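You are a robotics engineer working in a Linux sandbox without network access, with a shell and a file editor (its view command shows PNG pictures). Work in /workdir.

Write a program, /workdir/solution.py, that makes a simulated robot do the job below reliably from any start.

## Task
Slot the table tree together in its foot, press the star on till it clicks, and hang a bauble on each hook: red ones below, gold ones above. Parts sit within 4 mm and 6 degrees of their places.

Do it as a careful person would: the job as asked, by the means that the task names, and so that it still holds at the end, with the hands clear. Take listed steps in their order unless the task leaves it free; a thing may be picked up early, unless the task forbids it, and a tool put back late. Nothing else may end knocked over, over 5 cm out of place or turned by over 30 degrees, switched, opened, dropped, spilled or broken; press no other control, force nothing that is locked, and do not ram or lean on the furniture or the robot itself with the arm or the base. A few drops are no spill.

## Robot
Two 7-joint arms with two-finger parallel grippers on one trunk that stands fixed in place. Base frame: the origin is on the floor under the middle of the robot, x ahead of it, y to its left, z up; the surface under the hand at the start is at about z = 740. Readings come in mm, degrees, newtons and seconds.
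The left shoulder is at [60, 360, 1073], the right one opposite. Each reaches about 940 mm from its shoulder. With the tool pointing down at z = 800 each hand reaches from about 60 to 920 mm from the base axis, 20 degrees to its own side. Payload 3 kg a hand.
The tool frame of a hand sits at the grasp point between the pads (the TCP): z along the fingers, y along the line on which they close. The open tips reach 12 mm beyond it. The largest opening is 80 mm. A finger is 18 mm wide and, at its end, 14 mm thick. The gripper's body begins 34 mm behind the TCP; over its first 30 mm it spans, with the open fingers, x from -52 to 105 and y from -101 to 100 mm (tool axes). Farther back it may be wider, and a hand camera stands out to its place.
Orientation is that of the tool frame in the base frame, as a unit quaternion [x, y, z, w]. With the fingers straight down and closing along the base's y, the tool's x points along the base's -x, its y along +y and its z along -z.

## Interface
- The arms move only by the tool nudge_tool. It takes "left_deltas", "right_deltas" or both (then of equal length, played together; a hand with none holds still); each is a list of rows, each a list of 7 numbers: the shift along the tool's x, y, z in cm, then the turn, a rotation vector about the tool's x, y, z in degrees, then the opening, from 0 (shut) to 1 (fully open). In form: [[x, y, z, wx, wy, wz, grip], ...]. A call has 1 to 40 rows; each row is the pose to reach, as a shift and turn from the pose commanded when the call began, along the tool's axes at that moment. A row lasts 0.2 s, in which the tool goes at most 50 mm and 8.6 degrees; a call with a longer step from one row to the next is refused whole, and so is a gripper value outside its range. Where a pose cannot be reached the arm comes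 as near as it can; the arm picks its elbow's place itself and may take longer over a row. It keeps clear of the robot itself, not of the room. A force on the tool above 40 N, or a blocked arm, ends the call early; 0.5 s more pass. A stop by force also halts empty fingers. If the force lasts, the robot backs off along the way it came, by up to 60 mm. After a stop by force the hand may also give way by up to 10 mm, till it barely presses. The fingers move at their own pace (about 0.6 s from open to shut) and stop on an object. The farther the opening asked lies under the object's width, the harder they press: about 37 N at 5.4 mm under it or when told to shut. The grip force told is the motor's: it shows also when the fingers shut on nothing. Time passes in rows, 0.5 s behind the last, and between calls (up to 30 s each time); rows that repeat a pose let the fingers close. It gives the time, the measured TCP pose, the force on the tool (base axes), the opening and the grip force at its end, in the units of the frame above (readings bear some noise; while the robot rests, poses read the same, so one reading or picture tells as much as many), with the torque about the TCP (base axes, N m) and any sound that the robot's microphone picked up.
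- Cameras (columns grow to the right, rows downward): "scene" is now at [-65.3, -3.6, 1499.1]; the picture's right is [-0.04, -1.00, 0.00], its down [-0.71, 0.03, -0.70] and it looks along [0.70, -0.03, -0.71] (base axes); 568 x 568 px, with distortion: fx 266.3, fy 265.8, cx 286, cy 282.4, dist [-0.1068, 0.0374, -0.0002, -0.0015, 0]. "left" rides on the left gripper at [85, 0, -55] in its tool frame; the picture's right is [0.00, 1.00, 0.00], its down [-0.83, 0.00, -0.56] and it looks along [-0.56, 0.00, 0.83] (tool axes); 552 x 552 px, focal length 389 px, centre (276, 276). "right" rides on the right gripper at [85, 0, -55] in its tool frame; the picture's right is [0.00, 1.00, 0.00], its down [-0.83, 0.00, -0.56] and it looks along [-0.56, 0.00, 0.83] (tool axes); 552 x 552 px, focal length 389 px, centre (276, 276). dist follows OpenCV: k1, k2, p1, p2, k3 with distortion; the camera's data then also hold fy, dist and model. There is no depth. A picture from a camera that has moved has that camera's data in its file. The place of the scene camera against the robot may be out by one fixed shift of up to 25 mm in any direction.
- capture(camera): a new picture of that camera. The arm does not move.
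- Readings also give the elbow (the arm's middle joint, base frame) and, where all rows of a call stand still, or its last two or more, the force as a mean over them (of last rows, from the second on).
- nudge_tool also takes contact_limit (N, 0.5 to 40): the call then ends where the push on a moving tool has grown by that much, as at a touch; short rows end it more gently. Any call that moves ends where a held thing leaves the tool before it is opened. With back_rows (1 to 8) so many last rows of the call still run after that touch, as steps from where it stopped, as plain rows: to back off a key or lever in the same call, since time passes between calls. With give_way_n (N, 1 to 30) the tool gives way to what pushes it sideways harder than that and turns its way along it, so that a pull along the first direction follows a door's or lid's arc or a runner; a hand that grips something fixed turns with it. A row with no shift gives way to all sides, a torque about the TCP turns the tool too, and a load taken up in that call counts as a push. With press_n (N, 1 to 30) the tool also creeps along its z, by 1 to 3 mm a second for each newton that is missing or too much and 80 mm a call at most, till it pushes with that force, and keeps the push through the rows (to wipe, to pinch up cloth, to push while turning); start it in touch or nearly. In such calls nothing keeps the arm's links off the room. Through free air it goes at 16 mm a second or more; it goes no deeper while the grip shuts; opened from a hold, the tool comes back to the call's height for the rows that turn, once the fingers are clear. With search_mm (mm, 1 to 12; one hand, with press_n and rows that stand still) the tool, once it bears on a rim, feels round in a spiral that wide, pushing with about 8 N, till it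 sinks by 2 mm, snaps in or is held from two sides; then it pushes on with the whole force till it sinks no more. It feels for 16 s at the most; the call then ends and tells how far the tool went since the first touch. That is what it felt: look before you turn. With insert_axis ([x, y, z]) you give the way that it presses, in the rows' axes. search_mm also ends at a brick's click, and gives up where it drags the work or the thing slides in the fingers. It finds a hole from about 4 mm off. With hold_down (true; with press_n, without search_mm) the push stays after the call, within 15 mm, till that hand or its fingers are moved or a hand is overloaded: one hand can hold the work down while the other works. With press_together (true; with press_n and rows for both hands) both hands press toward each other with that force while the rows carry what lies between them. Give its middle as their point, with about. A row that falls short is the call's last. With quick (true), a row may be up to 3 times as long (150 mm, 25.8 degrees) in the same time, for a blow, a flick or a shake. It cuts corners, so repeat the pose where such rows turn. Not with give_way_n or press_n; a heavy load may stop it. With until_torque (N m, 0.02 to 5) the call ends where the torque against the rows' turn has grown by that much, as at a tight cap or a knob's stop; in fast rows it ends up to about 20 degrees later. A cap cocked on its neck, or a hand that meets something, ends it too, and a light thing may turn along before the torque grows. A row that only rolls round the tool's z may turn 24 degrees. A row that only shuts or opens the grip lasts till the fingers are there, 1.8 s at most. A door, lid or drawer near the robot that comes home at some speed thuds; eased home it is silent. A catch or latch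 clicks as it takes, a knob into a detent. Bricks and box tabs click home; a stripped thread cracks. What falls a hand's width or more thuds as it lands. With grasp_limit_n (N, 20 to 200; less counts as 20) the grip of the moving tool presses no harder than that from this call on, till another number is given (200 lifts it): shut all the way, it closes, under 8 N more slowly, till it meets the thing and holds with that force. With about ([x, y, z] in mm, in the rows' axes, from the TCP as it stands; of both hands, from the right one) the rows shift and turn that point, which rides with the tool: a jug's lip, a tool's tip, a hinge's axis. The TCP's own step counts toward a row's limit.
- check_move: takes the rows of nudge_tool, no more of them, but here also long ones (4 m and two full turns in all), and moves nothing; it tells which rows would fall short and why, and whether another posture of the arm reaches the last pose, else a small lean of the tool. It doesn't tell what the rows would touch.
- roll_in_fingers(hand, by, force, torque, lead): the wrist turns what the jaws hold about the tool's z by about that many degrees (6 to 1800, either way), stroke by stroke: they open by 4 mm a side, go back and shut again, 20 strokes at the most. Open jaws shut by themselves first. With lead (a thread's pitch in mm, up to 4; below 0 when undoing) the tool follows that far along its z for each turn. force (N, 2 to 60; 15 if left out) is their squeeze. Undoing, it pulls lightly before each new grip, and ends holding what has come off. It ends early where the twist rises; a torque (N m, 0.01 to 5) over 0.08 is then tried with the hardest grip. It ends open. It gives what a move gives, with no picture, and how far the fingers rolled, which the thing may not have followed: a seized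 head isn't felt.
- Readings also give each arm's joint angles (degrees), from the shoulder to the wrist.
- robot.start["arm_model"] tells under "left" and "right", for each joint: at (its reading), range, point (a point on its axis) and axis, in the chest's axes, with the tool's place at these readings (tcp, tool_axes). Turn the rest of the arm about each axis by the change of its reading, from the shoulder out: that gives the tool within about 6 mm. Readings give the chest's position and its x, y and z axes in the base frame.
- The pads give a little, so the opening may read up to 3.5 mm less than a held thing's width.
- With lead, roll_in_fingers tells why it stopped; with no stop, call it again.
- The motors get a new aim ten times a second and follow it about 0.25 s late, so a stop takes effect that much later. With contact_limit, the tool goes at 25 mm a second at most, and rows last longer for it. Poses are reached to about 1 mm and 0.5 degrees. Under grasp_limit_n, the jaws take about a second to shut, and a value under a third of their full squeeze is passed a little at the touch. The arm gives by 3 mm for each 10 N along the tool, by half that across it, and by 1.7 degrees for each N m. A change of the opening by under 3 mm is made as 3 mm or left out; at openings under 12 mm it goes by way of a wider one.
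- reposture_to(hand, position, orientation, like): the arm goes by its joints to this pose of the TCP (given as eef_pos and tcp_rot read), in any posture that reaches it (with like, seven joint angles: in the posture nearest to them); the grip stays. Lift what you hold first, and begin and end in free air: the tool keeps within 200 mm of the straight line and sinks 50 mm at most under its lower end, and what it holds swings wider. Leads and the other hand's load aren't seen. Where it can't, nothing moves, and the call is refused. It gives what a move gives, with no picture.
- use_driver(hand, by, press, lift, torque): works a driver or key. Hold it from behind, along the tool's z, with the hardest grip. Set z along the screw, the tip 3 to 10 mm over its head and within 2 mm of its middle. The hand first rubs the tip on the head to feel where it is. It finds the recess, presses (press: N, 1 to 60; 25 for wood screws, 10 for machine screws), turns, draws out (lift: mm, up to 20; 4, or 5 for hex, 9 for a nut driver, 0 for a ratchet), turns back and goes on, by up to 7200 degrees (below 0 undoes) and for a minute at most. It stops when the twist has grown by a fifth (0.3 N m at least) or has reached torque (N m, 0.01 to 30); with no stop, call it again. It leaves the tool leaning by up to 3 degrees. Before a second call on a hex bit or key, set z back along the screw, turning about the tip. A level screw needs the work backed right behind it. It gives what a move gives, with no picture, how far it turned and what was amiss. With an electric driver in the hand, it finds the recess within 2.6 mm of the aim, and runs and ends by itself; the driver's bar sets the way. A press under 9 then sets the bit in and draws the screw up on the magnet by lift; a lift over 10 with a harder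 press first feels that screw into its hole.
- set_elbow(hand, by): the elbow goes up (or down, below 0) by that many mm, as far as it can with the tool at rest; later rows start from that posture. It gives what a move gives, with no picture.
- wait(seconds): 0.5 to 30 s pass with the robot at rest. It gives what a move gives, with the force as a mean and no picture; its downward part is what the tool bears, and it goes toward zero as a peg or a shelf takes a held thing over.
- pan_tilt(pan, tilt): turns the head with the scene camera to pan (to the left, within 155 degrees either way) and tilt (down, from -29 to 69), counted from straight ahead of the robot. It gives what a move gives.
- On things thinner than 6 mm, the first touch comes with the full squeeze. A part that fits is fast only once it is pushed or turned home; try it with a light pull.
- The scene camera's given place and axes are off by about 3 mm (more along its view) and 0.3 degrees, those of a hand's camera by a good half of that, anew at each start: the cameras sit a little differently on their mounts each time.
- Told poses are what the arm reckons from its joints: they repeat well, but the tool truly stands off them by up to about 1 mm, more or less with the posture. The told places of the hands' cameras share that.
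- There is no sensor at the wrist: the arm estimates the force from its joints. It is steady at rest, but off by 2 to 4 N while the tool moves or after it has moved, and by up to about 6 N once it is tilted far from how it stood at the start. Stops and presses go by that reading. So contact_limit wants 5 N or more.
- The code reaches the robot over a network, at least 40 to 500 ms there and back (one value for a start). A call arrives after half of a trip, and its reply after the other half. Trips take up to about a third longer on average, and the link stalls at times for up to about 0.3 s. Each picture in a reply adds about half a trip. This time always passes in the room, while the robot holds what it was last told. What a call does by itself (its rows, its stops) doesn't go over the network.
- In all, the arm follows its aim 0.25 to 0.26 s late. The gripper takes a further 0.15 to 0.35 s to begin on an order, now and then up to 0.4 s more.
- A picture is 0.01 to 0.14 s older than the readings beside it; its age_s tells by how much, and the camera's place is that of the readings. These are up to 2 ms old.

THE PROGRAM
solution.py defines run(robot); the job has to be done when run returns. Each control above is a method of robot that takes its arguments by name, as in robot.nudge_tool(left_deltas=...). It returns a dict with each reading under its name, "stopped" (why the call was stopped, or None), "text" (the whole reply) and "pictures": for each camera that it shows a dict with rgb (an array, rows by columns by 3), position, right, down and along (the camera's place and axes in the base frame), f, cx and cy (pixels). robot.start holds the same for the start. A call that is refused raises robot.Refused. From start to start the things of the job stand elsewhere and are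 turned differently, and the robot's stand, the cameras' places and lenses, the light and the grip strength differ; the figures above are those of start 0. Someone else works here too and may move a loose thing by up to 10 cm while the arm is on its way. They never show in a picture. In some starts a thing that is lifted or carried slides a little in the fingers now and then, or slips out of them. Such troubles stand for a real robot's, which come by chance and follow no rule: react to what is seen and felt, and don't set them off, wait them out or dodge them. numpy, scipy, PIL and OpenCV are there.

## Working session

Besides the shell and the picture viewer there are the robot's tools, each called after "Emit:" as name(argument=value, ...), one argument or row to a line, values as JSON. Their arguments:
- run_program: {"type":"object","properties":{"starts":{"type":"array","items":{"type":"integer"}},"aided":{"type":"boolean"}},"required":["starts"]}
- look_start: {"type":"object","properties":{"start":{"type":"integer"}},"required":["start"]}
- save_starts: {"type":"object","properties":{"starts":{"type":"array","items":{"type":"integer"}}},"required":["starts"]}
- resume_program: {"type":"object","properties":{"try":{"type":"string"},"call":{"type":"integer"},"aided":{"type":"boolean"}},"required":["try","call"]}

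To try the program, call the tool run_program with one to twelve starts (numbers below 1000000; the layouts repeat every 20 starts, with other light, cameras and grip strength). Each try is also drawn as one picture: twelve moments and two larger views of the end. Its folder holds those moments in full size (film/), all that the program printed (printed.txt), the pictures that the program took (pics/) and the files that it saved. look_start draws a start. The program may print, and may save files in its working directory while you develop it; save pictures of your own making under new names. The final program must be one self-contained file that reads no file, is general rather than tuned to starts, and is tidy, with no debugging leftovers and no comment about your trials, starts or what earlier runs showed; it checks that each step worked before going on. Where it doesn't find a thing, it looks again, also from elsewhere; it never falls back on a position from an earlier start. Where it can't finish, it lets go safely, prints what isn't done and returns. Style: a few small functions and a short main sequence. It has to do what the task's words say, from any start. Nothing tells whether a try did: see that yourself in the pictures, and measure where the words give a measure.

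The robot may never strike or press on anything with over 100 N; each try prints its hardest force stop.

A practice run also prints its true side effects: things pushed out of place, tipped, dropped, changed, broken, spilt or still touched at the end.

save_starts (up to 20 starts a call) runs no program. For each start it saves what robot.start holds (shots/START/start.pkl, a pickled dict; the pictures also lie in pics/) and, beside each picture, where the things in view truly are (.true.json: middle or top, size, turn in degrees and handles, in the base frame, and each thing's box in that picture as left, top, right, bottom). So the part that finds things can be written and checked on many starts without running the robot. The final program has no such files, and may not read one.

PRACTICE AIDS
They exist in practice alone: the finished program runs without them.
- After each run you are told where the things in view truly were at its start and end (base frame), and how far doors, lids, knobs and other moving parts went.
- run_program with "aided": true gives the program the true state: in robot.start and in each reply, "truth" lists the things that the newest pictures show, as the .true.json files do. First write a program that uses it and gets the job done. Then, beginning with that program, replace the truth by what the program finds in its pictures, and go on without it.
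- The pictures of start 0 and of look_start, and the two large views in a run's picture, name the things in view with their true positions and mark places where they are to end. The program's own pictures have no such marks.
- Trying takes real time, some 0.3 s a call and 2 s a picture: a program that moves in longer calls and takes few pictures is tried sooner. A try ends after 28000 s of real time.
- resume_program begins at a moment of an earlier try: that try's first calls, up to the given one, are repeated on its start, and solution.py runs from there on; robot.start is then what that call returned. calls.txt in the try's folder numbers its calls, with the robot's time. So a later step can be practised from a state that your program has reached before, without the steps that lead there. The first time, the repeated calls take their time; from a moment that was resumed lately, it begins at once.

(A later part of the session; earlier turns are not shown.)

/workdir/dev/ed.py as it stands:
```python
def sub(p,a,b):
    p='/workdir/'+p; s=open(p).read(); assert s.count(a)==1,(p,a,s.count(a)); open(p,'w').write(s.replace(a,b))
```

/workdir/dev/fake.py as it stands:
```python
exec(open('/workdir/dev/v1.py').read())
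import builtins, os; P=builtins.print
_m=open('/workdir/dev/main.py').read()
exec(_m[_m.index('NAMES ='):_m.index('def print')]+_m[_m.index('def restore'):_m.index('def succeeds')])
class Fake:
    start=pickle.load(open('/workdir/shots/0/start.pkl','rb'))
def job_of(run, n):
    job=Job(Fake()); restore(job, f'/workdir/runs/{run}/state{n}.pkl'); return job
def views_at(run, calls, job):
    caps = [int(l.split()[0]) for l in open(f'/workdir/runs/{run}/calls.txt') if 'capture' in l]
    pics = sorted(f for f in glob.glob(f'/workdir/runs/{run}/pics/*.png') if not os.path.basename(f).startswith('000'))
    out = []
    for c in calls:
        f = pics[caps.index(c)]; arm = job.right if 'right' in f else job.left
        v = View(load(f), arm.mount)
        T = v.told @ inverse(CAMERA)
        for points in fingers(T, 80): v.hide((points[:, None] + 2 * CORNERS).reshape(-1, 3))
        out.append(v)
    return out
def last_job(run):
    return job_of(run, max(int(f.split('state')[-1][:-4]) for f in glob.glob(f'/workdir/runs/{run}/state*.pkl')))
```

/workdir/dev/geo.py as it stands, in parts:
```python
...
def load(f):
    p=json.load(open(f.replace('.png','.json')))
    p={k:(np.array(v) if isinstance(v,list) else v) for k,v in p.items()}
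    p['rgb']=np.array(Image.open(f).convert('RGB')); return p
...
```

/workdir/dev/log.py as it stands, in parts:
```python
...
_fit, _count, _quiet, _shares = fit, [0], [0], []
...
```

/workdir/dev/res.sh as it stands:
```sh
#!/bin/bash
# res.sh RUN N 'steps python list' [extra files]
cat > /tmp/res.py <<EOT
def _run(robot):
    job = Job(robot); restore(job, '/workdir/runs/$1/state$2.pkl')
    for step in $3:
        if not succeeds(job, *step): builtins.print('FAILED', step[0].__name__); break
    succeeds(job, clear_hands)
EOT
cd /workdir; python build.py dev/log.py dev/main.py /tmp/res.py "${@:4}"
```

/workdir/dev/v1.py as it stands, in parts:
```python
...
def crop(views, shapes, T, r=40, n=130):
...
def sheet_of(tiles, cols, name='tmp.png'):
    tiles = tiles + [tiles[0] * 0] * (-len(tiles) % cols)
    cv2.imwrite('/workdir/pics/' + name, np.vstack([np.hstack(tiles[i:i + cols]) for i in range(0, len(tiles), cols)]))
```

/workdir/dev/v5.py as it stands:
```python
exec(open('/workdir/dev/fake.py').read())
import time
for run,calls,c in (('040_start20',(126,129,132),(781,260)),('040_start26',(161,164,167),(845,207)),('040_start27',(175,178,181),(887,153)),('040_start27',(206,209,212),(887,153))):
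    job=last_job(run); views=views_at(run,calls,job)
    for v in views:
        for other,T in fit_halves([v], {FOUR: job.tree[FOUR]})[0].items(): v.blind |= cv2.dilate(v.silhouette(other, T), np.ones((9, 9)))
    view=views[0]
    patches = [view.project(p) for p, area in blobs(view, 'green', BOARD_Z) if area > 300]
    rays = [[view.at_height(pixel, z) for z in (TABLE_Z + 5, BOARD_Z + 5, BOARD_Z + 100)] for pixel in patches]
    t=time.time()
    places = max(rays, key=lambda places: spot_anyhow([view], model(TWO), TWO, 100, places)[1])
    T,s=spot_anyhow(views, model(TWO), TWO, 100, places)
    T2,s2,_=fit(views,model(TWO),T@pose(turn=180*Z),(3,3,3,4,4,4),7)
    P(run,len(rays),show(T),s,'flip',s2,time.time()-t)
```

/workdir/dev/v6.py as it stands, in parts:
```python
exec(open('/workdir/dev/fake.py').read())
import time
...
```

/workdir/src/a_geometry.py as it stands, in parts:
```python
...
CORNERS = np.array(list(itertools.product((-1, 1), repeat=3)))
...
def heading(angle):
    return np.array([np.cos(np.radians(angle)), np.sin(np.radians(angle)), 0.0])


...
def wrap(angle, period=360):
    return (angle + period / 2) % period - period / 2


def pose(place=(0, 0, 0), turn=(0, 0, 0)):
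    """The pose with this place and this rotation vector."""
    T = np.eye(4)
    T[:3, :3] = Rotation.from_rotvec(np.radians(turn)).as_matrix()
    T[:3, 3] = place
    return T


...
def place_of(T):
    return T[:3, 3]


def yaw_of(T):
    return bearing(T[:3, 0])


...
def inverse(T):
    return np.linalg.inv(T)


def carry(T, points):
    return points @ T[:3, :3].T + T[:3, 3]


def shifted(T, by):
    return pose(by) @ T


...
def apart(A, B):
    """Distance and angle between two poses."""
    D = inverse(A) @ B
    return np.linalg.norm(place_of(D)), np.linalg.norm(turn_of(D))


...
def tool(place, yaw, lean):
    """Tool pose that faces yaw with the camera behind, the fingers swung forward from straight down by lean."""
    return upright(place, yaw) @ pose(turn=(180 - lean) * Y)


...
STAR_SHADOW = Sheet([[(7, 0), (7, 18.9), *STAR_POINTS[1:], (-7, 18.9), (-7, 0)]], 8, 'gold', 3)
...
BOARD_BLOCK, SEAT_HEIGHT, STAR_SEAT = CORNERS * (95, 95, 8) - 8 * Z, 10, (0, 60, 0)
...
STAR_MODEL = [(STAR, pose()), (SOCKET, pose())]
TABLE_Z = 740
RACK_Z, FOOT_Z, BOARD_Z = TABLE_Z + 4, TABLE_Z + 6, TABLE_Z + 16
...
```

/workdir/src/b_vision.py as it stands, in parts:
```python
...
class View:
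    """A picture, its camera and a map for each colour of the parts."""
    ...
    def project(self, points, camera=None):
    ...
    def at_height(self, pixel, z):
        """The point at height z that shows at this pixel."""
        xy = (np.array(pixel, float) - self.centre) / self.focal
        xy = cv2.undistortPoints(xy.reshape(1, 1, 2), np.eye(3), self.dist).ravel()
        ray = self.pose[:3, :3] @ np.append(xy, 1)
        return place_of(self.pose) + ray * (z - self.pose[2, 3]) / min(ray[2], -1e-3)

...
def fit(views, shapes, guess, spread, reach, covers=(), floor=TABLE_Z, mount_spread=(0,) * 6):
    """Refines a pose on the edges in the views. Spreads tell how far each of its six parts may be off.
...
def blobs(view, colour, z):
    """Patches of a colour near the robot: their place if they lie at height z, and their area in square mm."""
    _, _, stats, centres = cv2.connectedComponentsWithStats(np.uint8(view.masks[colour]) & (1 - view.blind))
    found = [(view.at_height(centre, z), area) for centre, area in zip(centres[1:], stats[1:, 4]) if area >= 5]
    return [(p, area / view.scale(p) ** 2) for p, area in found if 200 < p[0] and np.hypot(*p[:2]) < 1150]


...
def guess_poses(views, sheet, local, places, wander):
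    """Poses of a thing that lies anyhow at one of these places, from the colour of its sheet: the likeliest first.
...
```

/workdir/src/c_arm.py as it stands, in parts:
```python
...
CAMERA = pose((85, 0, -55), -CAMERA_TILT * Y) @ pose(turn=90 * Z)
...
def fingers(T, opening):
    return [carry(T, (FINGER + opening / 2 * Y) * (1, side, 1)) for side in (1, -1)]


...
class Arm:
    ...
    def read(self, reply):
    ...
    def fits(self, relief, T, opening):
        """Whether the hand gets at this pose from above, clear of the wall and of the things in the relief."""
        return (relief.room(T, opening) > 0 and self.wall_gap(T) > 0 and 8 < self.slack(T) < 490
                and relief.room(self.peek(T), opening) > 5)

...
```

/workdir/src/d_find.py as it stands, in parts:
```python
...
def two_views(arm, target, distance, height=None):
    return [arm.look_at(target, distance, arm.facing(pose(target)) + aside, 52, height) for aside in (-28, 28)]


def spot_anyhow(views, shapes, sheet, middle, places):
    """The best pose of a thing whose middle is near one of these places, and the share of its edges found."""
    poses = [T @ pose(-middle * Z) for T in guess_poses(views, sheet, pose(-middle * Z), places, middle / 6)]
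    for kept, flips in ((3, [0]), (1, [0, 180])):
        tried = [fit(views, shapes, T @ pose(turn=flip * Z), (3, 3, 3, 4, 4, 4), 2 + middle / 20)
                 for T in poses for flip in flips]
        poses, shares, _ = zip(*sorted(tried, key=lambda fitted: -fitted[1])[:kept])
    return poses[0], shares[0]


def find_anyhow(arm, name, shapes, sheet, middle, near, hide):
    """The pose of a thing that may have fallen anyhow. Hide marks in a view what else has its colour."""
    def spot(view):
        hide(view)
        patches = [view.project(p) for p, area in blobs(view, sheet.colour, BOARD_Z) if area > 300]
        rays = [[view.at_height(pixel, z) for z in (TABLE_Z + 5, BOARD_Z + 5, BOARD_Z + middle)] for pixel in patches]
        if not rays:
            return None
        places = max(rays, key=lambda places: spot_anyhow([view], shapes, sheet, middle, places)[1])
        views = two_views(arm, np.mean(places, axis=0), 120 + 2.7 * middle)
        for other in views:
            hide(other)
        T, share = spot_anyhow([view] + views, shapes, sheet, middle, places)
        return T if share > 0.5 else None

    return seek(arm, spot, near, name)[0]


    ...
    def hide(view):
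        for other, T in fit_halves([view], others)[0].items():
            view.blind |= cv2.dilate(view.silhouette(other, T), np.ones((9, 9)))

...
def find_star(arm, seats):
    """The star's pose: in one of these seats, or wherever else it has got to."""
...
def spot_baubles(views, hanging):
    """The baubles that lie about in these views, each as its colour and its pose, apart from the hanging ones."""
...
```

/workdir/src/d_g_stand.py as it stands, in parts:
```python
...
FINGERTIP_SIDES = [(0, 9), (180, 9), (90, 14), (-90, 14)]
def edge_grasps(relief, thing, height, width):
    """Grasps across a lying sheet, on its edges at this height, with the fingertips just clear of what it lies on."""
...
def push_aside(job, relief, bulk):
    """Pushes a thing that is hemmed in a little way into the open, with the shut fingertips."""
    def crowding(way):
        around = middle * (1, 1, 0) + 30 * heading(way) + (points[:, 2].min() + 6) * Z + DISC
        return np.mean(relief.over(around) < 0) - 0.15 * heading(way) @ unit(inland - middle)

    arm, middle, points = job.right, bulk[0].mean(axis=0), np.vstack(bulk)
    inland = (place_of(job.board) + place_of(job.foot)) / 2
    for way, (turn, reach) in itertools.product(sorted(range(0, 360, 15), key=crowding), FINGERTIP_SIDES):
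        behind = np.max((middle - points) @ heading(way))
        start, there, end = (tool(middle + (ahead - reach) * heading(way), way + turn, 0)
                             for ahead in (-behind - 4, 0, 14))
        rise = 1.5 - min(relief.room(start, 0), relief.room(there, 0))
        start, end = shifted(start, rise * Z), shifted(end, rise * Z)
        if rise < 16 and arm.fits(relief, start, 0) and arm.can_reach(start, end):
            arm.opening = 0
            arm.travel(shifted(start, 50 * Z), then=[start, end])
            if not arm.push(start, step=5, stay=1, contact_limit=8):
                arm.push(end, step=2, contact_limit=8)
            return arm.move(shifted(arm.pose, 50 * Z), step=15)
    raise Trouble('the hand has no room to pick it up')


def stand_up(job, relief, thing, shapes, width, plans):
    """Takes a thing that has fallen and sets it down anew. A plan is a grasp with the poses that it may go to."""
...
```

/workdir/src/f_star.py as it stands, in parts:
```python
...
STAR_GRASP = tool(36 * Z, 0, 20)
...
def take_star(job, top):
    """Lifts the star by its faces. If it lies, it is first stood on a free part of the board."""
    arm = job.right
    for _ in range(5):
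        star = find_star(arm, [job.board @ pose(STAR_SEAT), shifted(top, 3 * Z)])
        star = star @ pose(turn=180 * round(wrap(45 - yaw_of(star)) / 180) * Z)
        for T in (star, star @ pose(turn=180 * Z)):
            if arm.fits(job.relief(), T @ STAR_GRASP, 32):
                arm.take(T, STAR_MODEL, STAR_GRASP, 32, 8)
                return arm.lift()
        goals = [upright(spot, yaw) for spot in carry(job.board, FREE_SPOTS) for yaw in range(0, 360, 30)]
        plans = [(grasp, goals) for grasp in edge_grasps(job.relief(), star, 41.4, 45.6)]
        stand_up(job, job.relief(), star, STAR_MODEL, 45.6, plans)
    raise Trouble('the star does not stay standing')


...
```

View /workdir/pics/tmp.png

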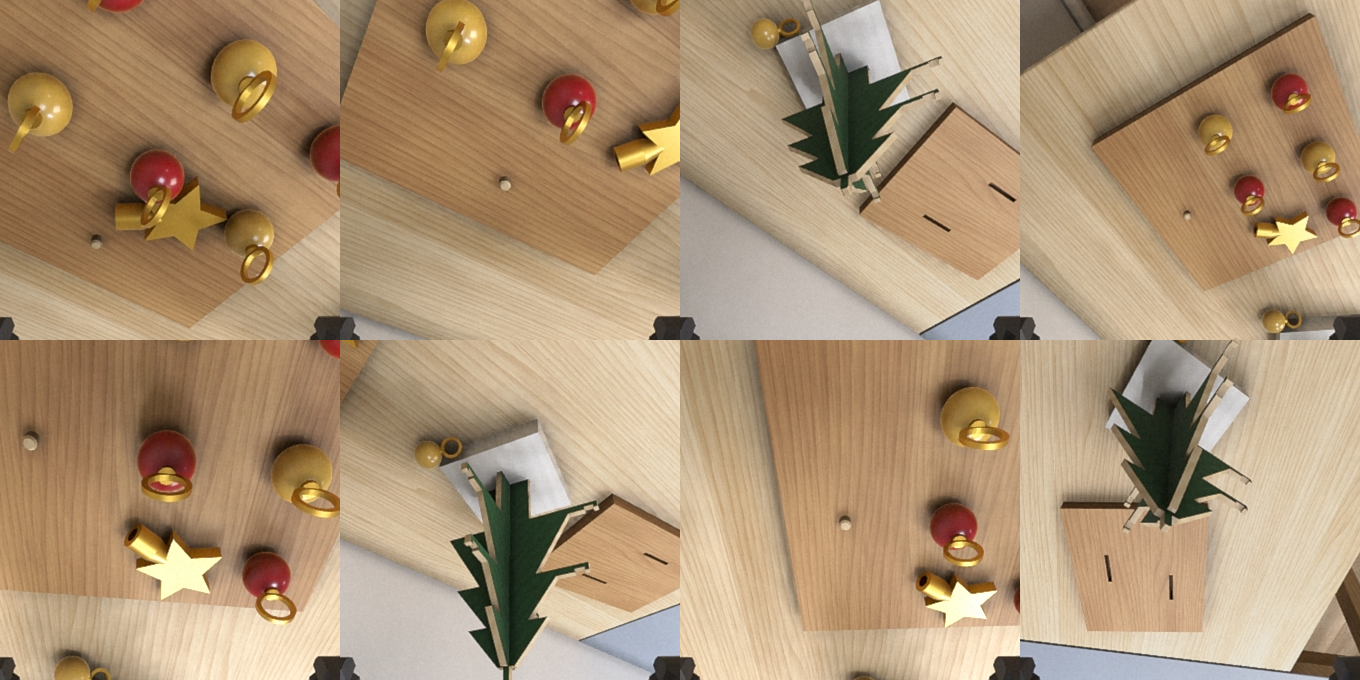

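```bash
cd /workdir && grep -n "capture\|spot_anyhow" runs/044_start31/log.txt | cut -c1-60 | sed -n 8,42p | tr '\n' ';'; head -3 runs/044_start31/calls.txt; tail -3 runs/044_start31/calls.txt; grep -c capture runs/044_start31/calls.txt; ls runs/044_start31/pics/*.png | wc -l
```

```text
20:  spot_anyhow 0.71 [ 558.6 -198.3  753.3] yaw -5.9 tilt [;22:  #24 capture {'camera': 'right'};24:  #27 capture {'camera': 'right'};27:  spot_anyhow 0.58 [ 554.8 -199.6  759.8] yaw -10.2 tilt ;34:  #36 capture {'camera': 'right'};36:  #39 capture {'camera': 'right'};39:  #42 capture {'camera': 'right'};41:  #45 capture {'camera': 'right'};44:  #48 capture {'camera': 'right'};46:  spot_anyhow 0.57 [ 579.5 -142.4  745.8] yaw 165.7 tilt ;48:  #51 capture {'camera': 'right'};50:  #54 capture {'camera': 'right'};53:  spot_anyhow 0.54 [ 571.4 -151.9  759. ] yaw 13.5 tilt [;62:  #69 capture {'camera': 'right'};64:  #72 capture {'camera': 'right'};67:  #75 capture {'camera': 'right'};69:  #78 capture {'camera': 'right'};72:  #81 capture {'camera': 'right'};74:  #84 capture {'camera': 'right'};77:  #87 capture {'camera': 'right'};80:  #90 capture {'camera': 'right'};82:  spot_anyhow 0.66 [ 564.4 -151.5  775.9] yaw -171.1 tilt;84:  #93 capture {'camera': 'right'};86:  #96 capture {'camera': 'right'};89:  spot_anyhow 0.57 [ 570.  -151.6  759.6] yaw 9.2 tilt [-;98:  #111 capture {'camera': 'right'};100:  #114 capture {'camera': 'right'};103:  #117 capture {'camera': 'right'};105:  #120 capture {'camera': 'right'};108:  #123 capture {'camera': 'right'};110:  #126 capture {'camera': 'right'};113:  #129 capture {'camera': 'right'};115:  spot_anyhow 0.61 [ 565.7 -151.7  766.7] yaw -33.5 tilt;117:  #132 capture {'camera': 'right'};119:  #135 capture {'camera': 'right'};1 0.1 s check_move
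2 2.2 s nudge_tool
3 2.2 s check_move
478 639.8 s capture
479 642.4 s check_move
480 645.7 s nudge_tool
108
45
```

```bash
cd /workdir && python - <<'EOF'
exec(open('/workdir/dev/ed.py').read())
sub('dev/fake.py',"""[int(l.split()[0]) for l in open(f'/workdir/runs/{run}/calls.txt') if 'capture' in l]""","""[int(l.split()[0][1:]) for l in open(f'/workdir/runs/{run}/log.txt') if ' capture' in l]""")
EOF
cat > dev/v7.py <<'EOF'
exec(open('/workdir/dev/fake.py').read())
import re
def cases(run):
    caps=[];out=[]
    for l in open(f'/workdir/runs/{run}/log.txt'):
        if ' capture' in l: caps.append(int(l.split()[0][1:])); last='c'
        elif 'spot_anyhow' in l:
            if last=='cc': out.append((caps[-3:], np.array(re.findall(r'-?\d+\.\d*',l)[1:4],float)))
            last='s'; n=len(caps)
        if ' capture' in l and 'n' in dir() and len(caps)==n+2: last='cc'
    return out
CASES=[(run,*c) for run in ('042_start27','042_start31','043_start27','044_start31') for c in cases(run)]
def prep(run,calls,p):
    job=last_job(run); views=views_at(run,calls,job)
    for v in views: spot_baubles([v],[])
    view=views[0]
    patches = [view.project(q) for q, area in blobs(view, 'gold', BOARD_Z) if area > 300 and np.linalg.norm((q-p)[:2])<60]
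    rays = [[view.at_height(pixel, z) for z in (TABLE_Z + 5, BOARD_Z + 5, BOARD_Z + 30)] for pixel in patches]
    return views, rays
if __name__=='__main__':
  tiles=[]
  for run,calls,p in CASES:
    views,rays=prep(run,calls,p)
    if not rays: continue
    T,s=spot_anyhow(views,STAR_MODEL,STAR_SHADOW,30,rays[0])
    P(run,calls,round(s,2),carry(T,34*Z),'x',T[:3,0].round(2).tolist(),'z',T[:3,2].round(2).tolist())
    tiles.append(crop(views[1:],[(sh,pose(-28*Z)@l) for sh,l in STAR_MODEL],T@pose(28*Z),42,220))
  sheet_of(tiles[:12],3)
EOF
python dev/v7.py | grep -v "^  "
```

```text
042_start27 [250, 253, 256] 0.47 [ 638.1 -214.7  756.1] x [0.8, 0.59, 0.12] z [0.59, -0.71, -0.39]
042_start27 [259, 262, 265] 0.38 [ 498.9 -127.5  781.2] x [0.9, -0.43, 0.09] z [-0.18, -0.17, 0.97]
042_start27 [277, 280, 283] 0.49 [ 641.1 -215.2  752.8] x [0.8, 0.55, 0.24] z [0.59, -0.71, -0.38]
042_start27 [316, 319, 322] 0.57 [ 638.4 -215.5  755.6] x [0.76, 0.64, -0.11] z [0.57, -0.73, -0.37]
042_start27 [358, 361, 364] 0.69 [ 638.7 -216.3  756.1] x [0.69, 0.72, -0.13] z [0.6, -0.66, -0.45]
042_start31 [259, 262, 265] 0.61 [ 560.5 -165.2  759.8] x [-0.9, 0.15, -0.4] z [0.15, 0.99, 0.04]
042_start31 [298, 301, 304] 0.62 [ 557.5 -165.3  763.9] x [-1.0, 0.05, 0.03] z [0.06, 0.99, 0.14]
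```

View /workdir/pics/tmp.png

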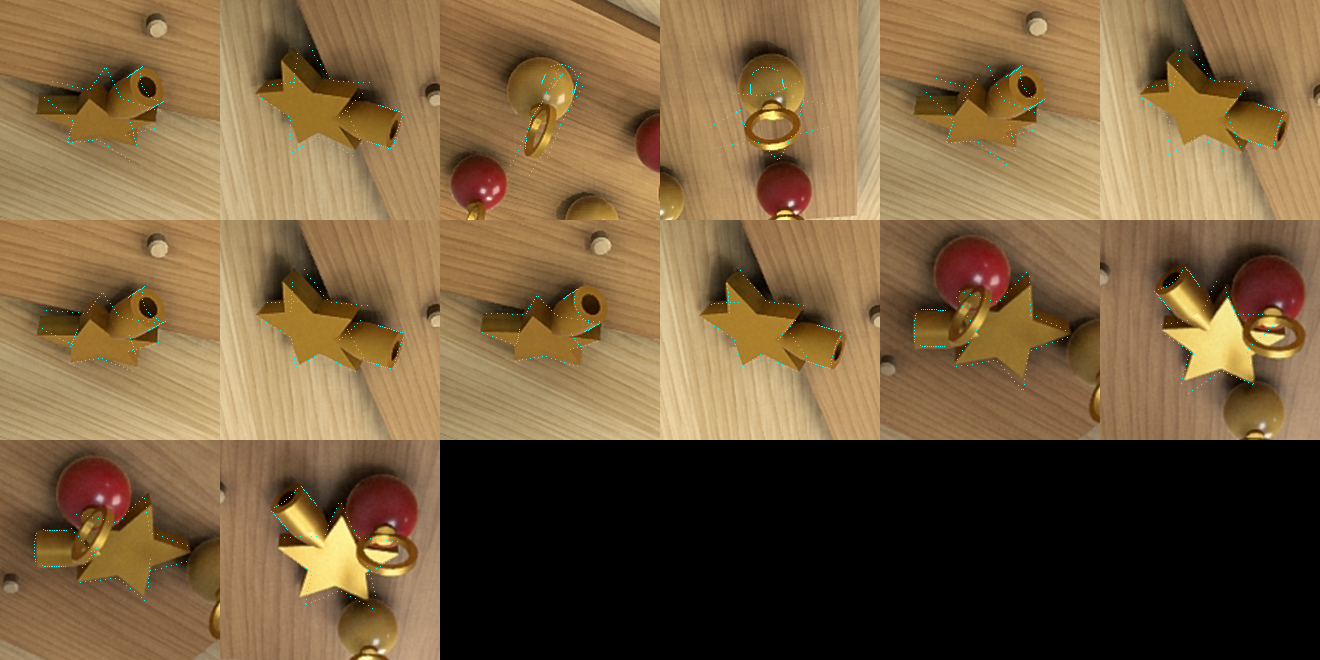

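```bash
cd /workdir && ls runs/044_start31/pics | grep png | head -8 | tr '\n' ' '; cat > dev/v8.py <<'EOF'
__name__='x'
exec(open('/workdir/dev/v7.py').read())
import time
def views_at(run, calls, job):
    caps = [int(l.split()[0][1:]) for l in open(f'/workdir/runs/{run}/log.txt') if ' capture' in l]
    pics = sorted(glob.glob(f'/workdir/runs/{run}/pics/*.png'))[-len(caps):]
    out = []
    for c in calls:
        v = View(load(pics[caps.index(c)]), job.right.mount); T = v.told @ inverse(CAMERA)
        for points in fingers(T, 80): v.hide((points[:, None] + 2 * CORNERS).reshape(-1, 3))
        out.append(v)
    return out
def spot2(views, shapes, sheet, middle, places):
    centred = [(shape, pose(-middle * Z) @ local) for shape, local in shapes]
    poses = guess_poses(views, sheet, pose(-middle * Z), places, middle / 6)
    stirs = [pose(), pose(turn=180 * Z)] + [pose(turn=12 * axis) for axis in (X, -X, Y, -Y, Z, -Z)]
    for kept in (3, 2, 2, 1):
        tried = [_fit(views, centred, T, (3, 3, 3, 6, 6, 6), 2 + middle / 20) for T in poses]
        tried = sorted(tried, key=lambda fitted: -fitted[1])[:kept]
        poses = [T @ stir for T, _, _ in tried for stir in stirs]
    return tried[0][0] @ pose(-middle * Z), tried[0][1]
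tiles=[]
for run,calls,p in CASES:
    views,rays=prep(run,calls,p)
    if not rays: P('norays',run,calls); continue
    T,s0=spot_anyhow(views,STAR_MODEL,STAR_SHADOW,30,rays[0]); t=time.time()
    T,s=spot2(views,STAR_MODEL,STAR_SHADOW,30,rays[0])
    P(run,calls,round(s0,2),round(s,2),carry(T,34*Z),'x',T[:3,0].round(2).tolist(),'z',T[:3,2].round(2).tolist(),round(time.time()-t,1))
    tiles.append(crop(views[1:],[(sh,pose(-28*Z)@l) for sh,l in STAR_MODEL],T@pose(28*Z),42,220))
sheet_of(tiles[:15],3)
EOF
python dev/v8.py | grep -v "^  "
```

```text
343_right.png 346_right.png 349_right.png 352_right.png 356_right.png 359_right.png 362_right.png 365_right.png 042_start27 [250, 253, 256] 0.47 0.68 [ 638.4 -216.4  756.1] x [-0.68, -0.72, 0.14] z [0.61, -0.66, -0.44] 3.2
042_start27 [259, 262, 265] 0.38 0.38 [ 499.4 -127.3  778.7] x [0.91, -0.41, 0.09] z [-0.17, -0.17, 0.97] 3.0
042_start27 [277, 280, 283] 0.49 0.67 [ 638.4 -216.7  756.3] x [-0.66, -0.73, 0.16] z [0.61, -0.66, -0.44] 3.3
042_start27 [316, 319, 322] 0.57 0.69 [ 638.6 -216.5  755.9] x [0.69, 0.72, -0.12] z [0.61, -0.66, -0.44] 3.5
042_start27 [358, 361, 364] 0.69 0.69 [ 638.8 -216.3  755.8] x [-0.68, -0.72, 0.14] z [0.61, -0.66, -0.45] 3.5
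042_start31 [259, 262, 265] 0.61 0.58 [ 560.2 -165.   760.1] x [0.99, -0.13, 0.07] z [0.13, 0.99, 0.05] 3.2
042_start31 [298, 301, 304] 0.62 0.63 [ 557.4 -165.2  764.3] x [-0.99, 0.05, 0.1] z [0.06, 0.99, 0.15] 3.3
043_start27 [21, 24, 27] 0.54 0.68 [ 638.2 -216.5  756.4] x [-0.68, -0.72, 0.14] z [0.61, -0.66, -0.44] 3.3
043_start27 [48, 51, 54] 0.68 0.73 [ 663.3 -217.6  746.4] x [-0.89, -0.45, -0.01] z [0.45, -0.89, -0.1] 2.9
043_start27 [88, 91, 94] 0.66 0.72 [ 543.7 -231.2  790.5] x [0.82, -0.58, 0.02] z [-0.04, -0.01, 1.0] 3.1
044_start31 [21, 24, 27] 0.58 0.57 [ 560.4 -166.1  760.7] x [0.91, -0.16, 0.38] z [0.15, 0.99, 0.05] 3.2
044_start31 [48, 51, 54] 0.54 0.57 [ 564.1 -118.8  760.9] x [-0.98, -0.21, 0.01] z [-0.21, 0.98, 0.06] 2.9
044_start31 [90, 93, 96] 0.57 0.6 [ 564.4 -118.3  759.7] x [0.99, 0.16, -0.06] z [-0.16, 0.99, 0.01] 3.0
044_start31 [129, 132, 135] 0.56 0.57 [ 562.5 -118.8  762.5] x [-0.97, -0.25, -0.03] z [-0.25, 0.96, 0.09] 3.1
044_start31 [168, 171, 174] 0.55 0.56 [ 564.3 -118.1  760.3] x [-0.98, -0.18, 0.01] z [-0.18, 0.98, 0.05] 2.8
```

View /workdir/pics/tmp.png

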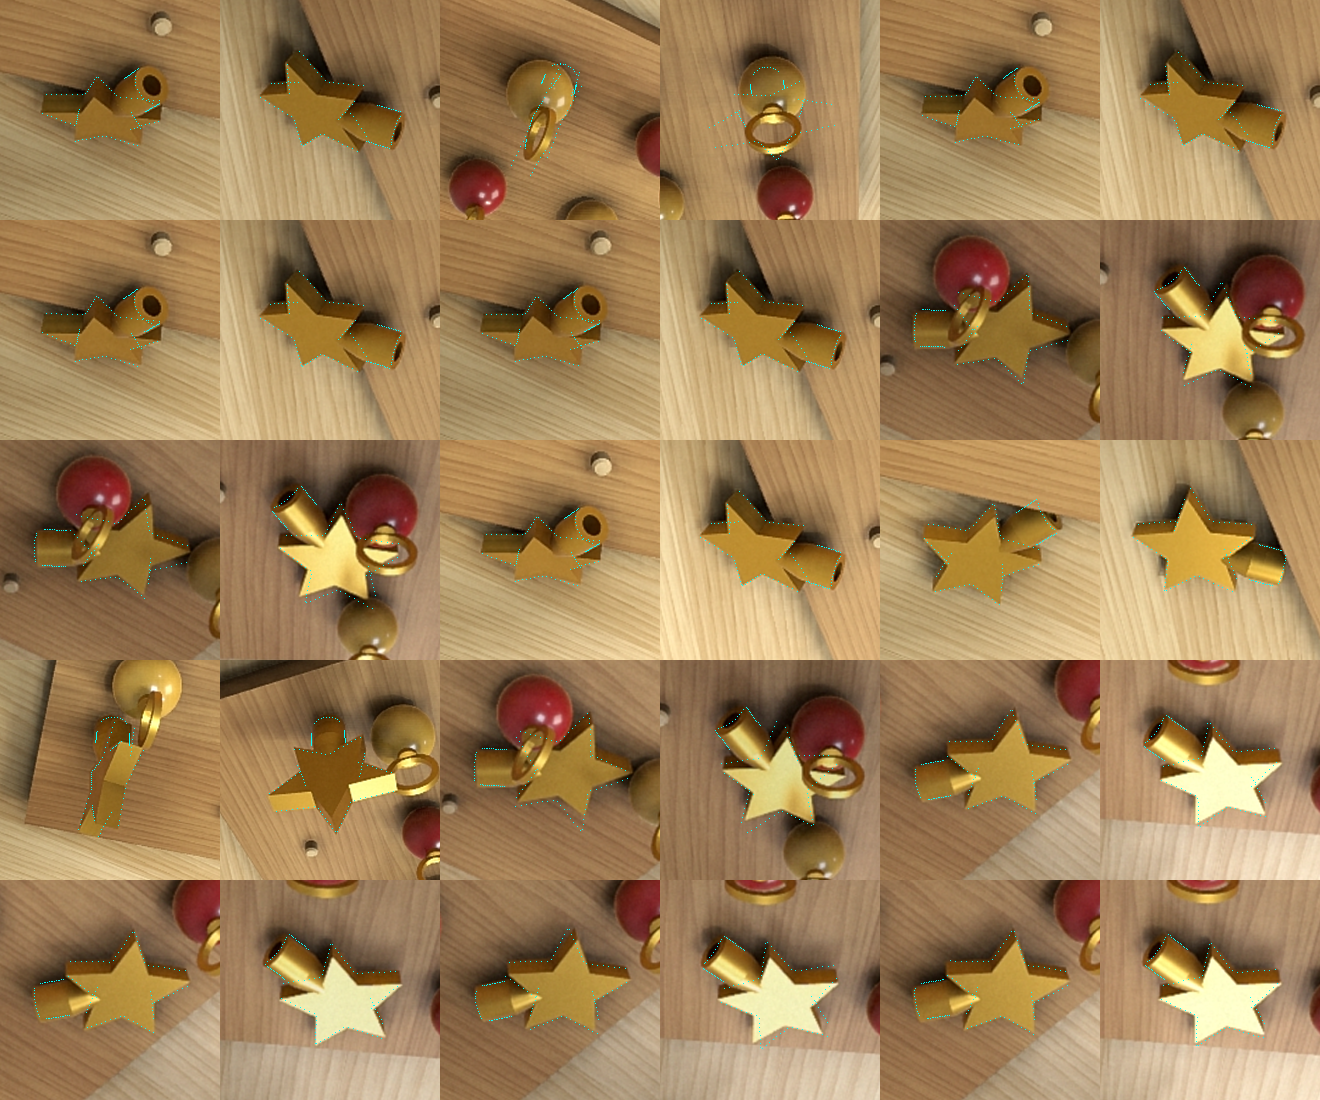

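```bash
cd /workdir && cat > /tmp/e.py <<'EOF'
exec(open('/workdir/dev/ed.py').read())
s=open('src/d_find.py').read()
a=s.index("    poses = [T @ pose(-middle * Z) for T in guess_poses"); b=s.index("def find_anyhow")
s=s[:a]+'''    centred = [(shape, pose(-middle * Z) @ local) for shape, local in shapes]
    poses = guess_poses(views, sheet, pose(-middle * Z), places, middle / 6)
    for kept in (3, 2, 2, 1):
        tried = [fit(views, centred, T, (3, 3, 3, 6, 6, 6), 2 + middle / 20) for T in poses]
        best, shares, _ = zip(*sorted(tried, key=lambda fitted: -fitted[1])[:kept])
        poses = [T @ pose(turn=turn) for T in best for turn in (0 * Z, 180 * Z, *12 * np.eye(3), *-12 * np.eye(3))]
    return best[0] @ pose(-middle * Z), shares[0]


'''+s[b:]
open('src/d_find.py','w').write(s)
sub('src/f_star.py','''        star = find_star(arm, [job.board @ pose(STAR_SEAT), shifted(top, 3 * Z)])
        star = star @ pose(turn=180 * round(wrap(45 - yaw_of(star)) / 180) * Z)
        for T in (star, star @ pose(turn=180 * Z)):
            if arm.fits(job.relief(), T @ STAR_GRASP, 32):
''','''        star = find_star(arm, [seat, shifted(top, 3 * Z)])
        if apart(star, seat)[0] > 10:
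            job.loose = spot_baubles(two_views(arm, place_of(job.board), 320), [])
        star = star @ pose(turn=180 * round(wrap(45 - yaw_of(star)) / 180) * Z)
        relief = job.relief(star @ pose(34 * Z))
        for T in (star, star @ pose(turn=180 * Z)):
            if arm.fits(relief, T @ STAR_GRASP, 32):
''')
sub('src/f_star.py','''    arm = job.right
    for _ in range(5):
        star = find''','''    arm, seat = job.right, job.board @ pose(STAR_SEAT)
    for _ in range(5):
        star = find''')
sub('src/f_star.py','''edge_grasps(job.relief(), star, 41.4, 45.6)]
        stand_up(job, job.relief(), star''','''edge_grasps(relief, star, 41.4, 45.6)]
        stand_up(job, relief, star''')
sub('src/d_g_stand.py','''    for way, (turn, reach) in itertools.product(sorted(range(0, 360, 15), key=crowding), FINGERTIP_SIDES):
        behind = np.max((middle - points) @ heading(way))
        start, there, end = (tool(middle + (ahead - reach) * heading(way), way + turn, 0)
''','''    ways = sorted(range(0, 360, 15), key=crowding)
    for way, aside, (turn, reach) in itertools.product(ways, (0, 7, -7), FINGERTIP_SIDES):
        behind, line = np.max((middle - points) @ heading(way)), middle + aside * heading(way + 90)
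        start, there, end = (tool(line + (ahead - reach) * heading(way), way + turn, 0)
''')
EOF
python /tmp/e.py; python dev/v5.py | grep -v "^  "; dev/res.sh 042_start31 304 '[(press_star,)]'
```

```text
040_start20 1 [781.4 259.8 756. ] yaw -130.1 tilt [-10.  -9.] 0.8338557993730408 flip 0.7168234064785789 4.9922239780426025
040_start26 1 [845.1 207.8 743. ] yaw -164.8 tilt [0.2 0.1] 0.7829293993677555 flip 0.6845425867507886 4.5599775314331055
040_start27 1 [887.6 153.7 757.8] yaw -156.2 tilt [0.  0.1] 0.8385579937304075 flip 0.7241379310344828 4.286169528961182
040_start27 1 [887.5 154.  757.6] yaw -156.1 tilt [0.1 0.1] 0.85423197492163 flip 0.7398119122257053 4.280385494232178
```

Emit:
resume_program(
  try="042_start31",
  call=304,
  aided=true,
)

```text
start 31: the program ran to its end; ended at 1405 s after 617 calls; force stops 0; side effects: none; picture: runs/045_start31/film.png
truly, at the start (base frame, mm): tree foot middle [728.0, -4.0, 750.0], turned -158.0 degrees; four-hook tree half middle [944.0, 93.0, 844.0], turned -105.0 degrees; two-hook tree half middle [872.0, 134.0, 850.0], turned -105.0 degrees; hanging bauble middle [528.0, -88.0, 776.0], turned -134.0 degrees; hanging bauble middle [530.0, -173.0, 776.0], turned -134.0 degrees; hanging bauble middle [487.0, -131.0, 776.0], turned -134.0 degrees; hanging bauble middle [572.0, -129.0, 776.0], turned -134.0 degrees; hanging bauble middle [446.0, -175.0, 776.0], turned -134.0 degrees; hanging bauble middle [489.0, -216.0, 776.0], turned -134.0 degrees; tree star middle [574.0, -214.0, 785.0], turned 136.0 degrees; bauble board middle [530.0, -173.0, 751.0], turned -134.0 degrees
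truly, at the end (base frame, mm): tree foot middle [729.0, -6.0, 750.0], turned -156.0 degrees; four-hook tree half middle [729.0, -6.0, 846.0], turned -156.0 degrees; two-hook tree half middle [724.0, 4.0, 852.0], turned 114.0 degrees; hanging bauble middle [526.0, -90.0, 776.0], turned -133.0 degrees; hanging bauble middle [528.0, -175.0, 776.0], turned -133.0 degrees; hanging bauble middle [484.0, -133.0, 776.0], turned -133.0 degrees; hanging bauble middle [679.0, -49.0, 751.0], turned 2.0 degrees; hanging bauble middle [443.0, -177.0, 776.0], turned -133.0 degrees; hanging bauble middle [487.0, -218.0, 776.0], turned -133.0 degrees; tree star middle [652.0, -77.0, 746.0], turned -95.0 degrees; bauble board middle [528.0, -175.0, 751.0], turned -133.0 degrees
press_star: the star does not stay standing
press_star: the star does not stay standing
press_star: the star does not stay standing
press_star: the hand has no room to pick it up
FAILED press_star
```

```bash
cd /workdir && grep "spot_anyhow\|limit\|^press\|spot_baubles r.*r.*r.*g.*g" runs/045_start31/log.txt | awk '/spot_anyhow/{l=$0; next} /spot_baubles/{b=$0; next} {if(l)print l; l=""; print}' | cut -c1-100 | head -56;  grep "spot_baubles r.*r.*r.*g.*g" runs/045_start31/log.txt | tail -2; python - <<'EOF'
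import cv2,glob,numpy as np,re
run='045_start31'
caps=[];sel=[];prev=''
L=[l for l in open(f'/workdir/runs/{run}/log.txt')]
n=None
for l in L:
    if ' capture' in l: caps.append(1)
    if 'spot_anyhow' in l:
        if n is not None and len(caps)==n+2: sel.append(len(caps)-1)
        n=len(caps)
f=sorted(glob.glob(f'/workdir/runs/{run}/pics/*.png'))[-len(caps):]
ims=[cv2.resize(cv2.imread(f[k])[76:476,76:476],(260,260),interpolation=cv2.INTER_AREA) for k in sel][:15]
ims+=[ims[0]*0]*(15-len(ims))
cv2.imwrite('/workdir/pics/tmp.png',np.vstack([np.hstack(ims[i:i+5]) for i in (0,5,10)]))
EOF
```

```text
  spot_anyhow 0.59 [ 555.5 -199.1  758.5] yaw 171.0 tilt [87.2 13.1]
  #37 t=459.6 r 12 {'contact_limit': 8} p=[540.8, -215.1, 769.2] F=[-1.7, -0.5, 1.1] w=0.0 q=[27, 28
  #38 t=465.6 r 27 {'contact_limit': 8} p=[566.3, -168.0, 769.4] F=[-1.2, -0.6, 0.6] w=0.0 q=[32, 32
  spot_anyhow 0.58 [ 581.1 -153.2  763.2] yaw 48.2 tilt [-96.4  -0.8]
  #70 t=519.6 r 11 {'contact_limit': 8} p=[516.0, -145.6, 769.9] F=[-0.3, 0.1, 0.3] w=0.0 q=[40, 28,
  #71 t=524.6 r 22 {'contact_limit': 8} p=[551.6, -124.6, 769.4] F=[-2.8, -0.8, 0.7] w=0.0 q=[40, 32
  spot_anyhow 0.59 [ 613.3 -136.8  761.5] yaw 47.0 tilt [-91.4  -0.5]
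  #103 t=576.8 r 11 {'contact_limit': 8} p=[556.6, -132.2, 769.1] F=[-0.6, -1.1, 1.2] w=0.0 q=[40, 3
  #104 t=581.5 r 21 {'contact_limit': 8} p=[592.3, -111.2, 769.5] F=[-0.6, -1.0, 0.1] w=0.0 q=[40, 3
  spot_anyhow 0.66 [ 626.9 -130.4  759.8] yaw 13.0 tilt [-105.8   12.1]
  #136 t=630.3 r 11 {'contact_limit': 8} p=[586.1, -72.8, 753.5] F=[-1.7, -0.4, 1.8] w=0.0 q=[47, 41
  #137 t=634.9 r 20 {'contact_limit': 8} p=[620.0, -93.3, 753.7] F=[-0.8, -0.2, -0.2] w=0.0 q=[43, 4
  spot_anyhow 0.64 [ 650.4 -146.8  743.9] yaw -164.9 tilt [89.7 -1.8]
  #169 t=682.7 r 11 {'contact_limit': 8} p=[674.2, -156.3, 753.8] F=[-0.8, -1.6, 1.0] w=0.0 q=[44, 5
  #170 t=688.6 r 27 {'contact_limit': 8} p=[647.4, -109.6, 753.8] F=[-0.6, -0.8, 1.0] w=0.0 q=[49, 4
press_star: the star does not stay standing
  spot_anyhow 0.57 [ 634.1 -119.9  747.4] yaw -144.2 tilt [94.5 11.4]
  #220 t=761.4 r 12 {'contact_limit': 8} p=[583.6, -65.4, 753.5] F=[-0.6, -1.2, 1.6] w=0.0 q=[67, 49
  #221 t=766.1 r 21 {'contact_limit': 8} p=[618.4, -85.9, 753.4] F=[-2.4, -0.9, 0.7] w=0.0 q=[63, 52
  spot_anyhow 0.66 [ 644.9 -142.1  742.5] yaw -168.0 tilt [86.7 -6.1]
  #253 t=818.0 r 12 {'contact_limit': 8} p=[670.9, -151.3, 753.8] F=[-2.0, 0.4, 1.8] w=0.0 q=[148, -
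  #254 t=824.0 r 27 {'contact_limit': 8} p=[643.6, -105.1, 753.7] F=[-0.7, -1.1, 1.2] w=0.0 q=[151, 
  spot_anyhow 0.53 [ 627.9 -115.   748.3] yaw -145.5 tilt [94.2 11.9]
  #291 t=881.4 r 11 {'contact_limit': 8} p=[578.7, -60.8, 753.9] F=[-0.9, -0.6, -0.1] w=0.0 q=[48, 4
  #292 t=885.9 r 20 {'contact_limit': 8} p=[613.1, -80.0, 753.3] F=[-1.4, -1.2, -0.2] w=0.0 q=[45, 4
  spot_anyhow 0.72 [ 640.2 -137.6  743.4] yaw 12.6 tilt [-89.5  -0.9]
  #324 t=938.4 r 11 {'contact_limit': 8} p=[668.2, -139.8, 753.3] F=[-0.6, -1.3, 0.2] w=0.0 q=[12, 4
  #325 t=944.1 r 26 {'contact_limit': 8} p=[632.6, -104.6, 753.5] F=[0.5, -1.7, 0.3] w=0.0 q=[15, 43
  spot_anyhow 0.52 [ 615.8 -115.3  746.8] yaw -153.0 tilt [92.6 -1.8]
  #371 t=1016.4 r 11 {'contact_limit': 8} p=[571.7, -56.3, 755.3] F=[-1.4, -1.0, 0.7] w=0.0 q=[18, 4
  #372 t=1021.2 r 21 {'contact_limit': 8} p=[600.4, -85.1, 754.6] F=[-1.2, -0.5, -0.5] w=0.0 q=[15, 
press_star: the star does not stay standing
  spot_anyhow 0.67 [ 639.8 -131.8  743.8] yaw -156.5 tilt [89.2 -4.2]
  #422 t=1094.4 r 11 {'contact_limit': 8} p=[662.9, -137.5, 753.5] F=[-1.8, -0.4, 0.9] w=0.0 q=[12, 
  #423 t=1100.2 r 26 {'contact_limit': 8} p=[626.8, -101.0, 753.6] F=[-0.2, -1.9, -1.0] w=0.0 q=[16,
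  spot_anyhow 0.56 [ 604.6 -101.6  743.8] yaw 168.5 tilt [67.9 42.2]
  #469 t=1173.1 r 11 {'contact_limit': 8} p=[576.6, -41.7, 755.9] F=[-1.4, -0.6, -0.4] w=0.0 q=[19, 
  #470 t=1177.4 r 19 {'contact_limit': 8} p=[603.5, -68.2, 754.8] F=[-1.0, 0.2, -0.2] w=0.0 q=[16, 4
  spot_anyhow 0.74 [ 641.5 -116.8  742.8] yaw 15.3 tilt [-88.3  -3.4]
  #502 t=1226.6 r 12 {'contact_limit': 8} p=[595.6, -70.4, 753.7] F=[-0.6, -0.7, -0.9] w=0.0 q=[16, 
  #503 t=1231.2 r 20 {'contact_limit': 8} p=[628.6, -89.4, 753.2] F=[-1.6, -0.8, -0.3] w=0.0 q=[14, 
  spot_anyhow 0.73 [ 682.2 -115.2  747.6] yaw -138.0 tilt [94.9 -0. ]
  #535 t=1280.3 r 11 {'contact_limit': 8} p=[701.7, -122.7, 754.4] F=[-1.3, -1.2, 0.2] w=0.0 q=[12, 
  #536 t=1286.3 r 27 {'contact_limit': 8} p=[656.1, -95.7, 753.9] F=[0.0, -1.3, -1.0] w=0.0 q=[15, 4
  spot_anyhow 0.55 [639.7 -90.6 745.9] yaw -149.2 tilt [91.9  2.6]
  #568 t=1334.8 r 12 {'contact_limit': 8} p=[588.9, -41.6, 753.2] F=[-1.1, -0.5, 0.7] w=0.0 q=[21, 4
  #569 t=1339.3 r 20 {'contact_limit': 8} p=[622.3, -61.2, 753.7] F=[-1.8, 0.0, -0.1] w=0.0 q=[19, 4
press_star: the star does not stay standing
  spot_anyhow 0.64 [ 667.  -101.9  746.8] yaw -148.2 tilt [93.6  8.7]
press_star: the hand has no room to pick it up
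  spot_baubles r[ 442. -177.  766.]y48t1 r[ 527. -175.  766.]y47t1 r[525. -90. 766.]y-133t1 g[ 484. -133.  766.]y-131t1 g[ 486. -218.  765.]y-138t1
  spot_baubles r[ 443. -177.  765.]y-131t1 r[525. -90. 765.]y-134t0 r[ 528. -175.  766.]y-133t1 g[ 484. -133.  765.]y48t0 g[ 486. -218.  766.]y47t1
```

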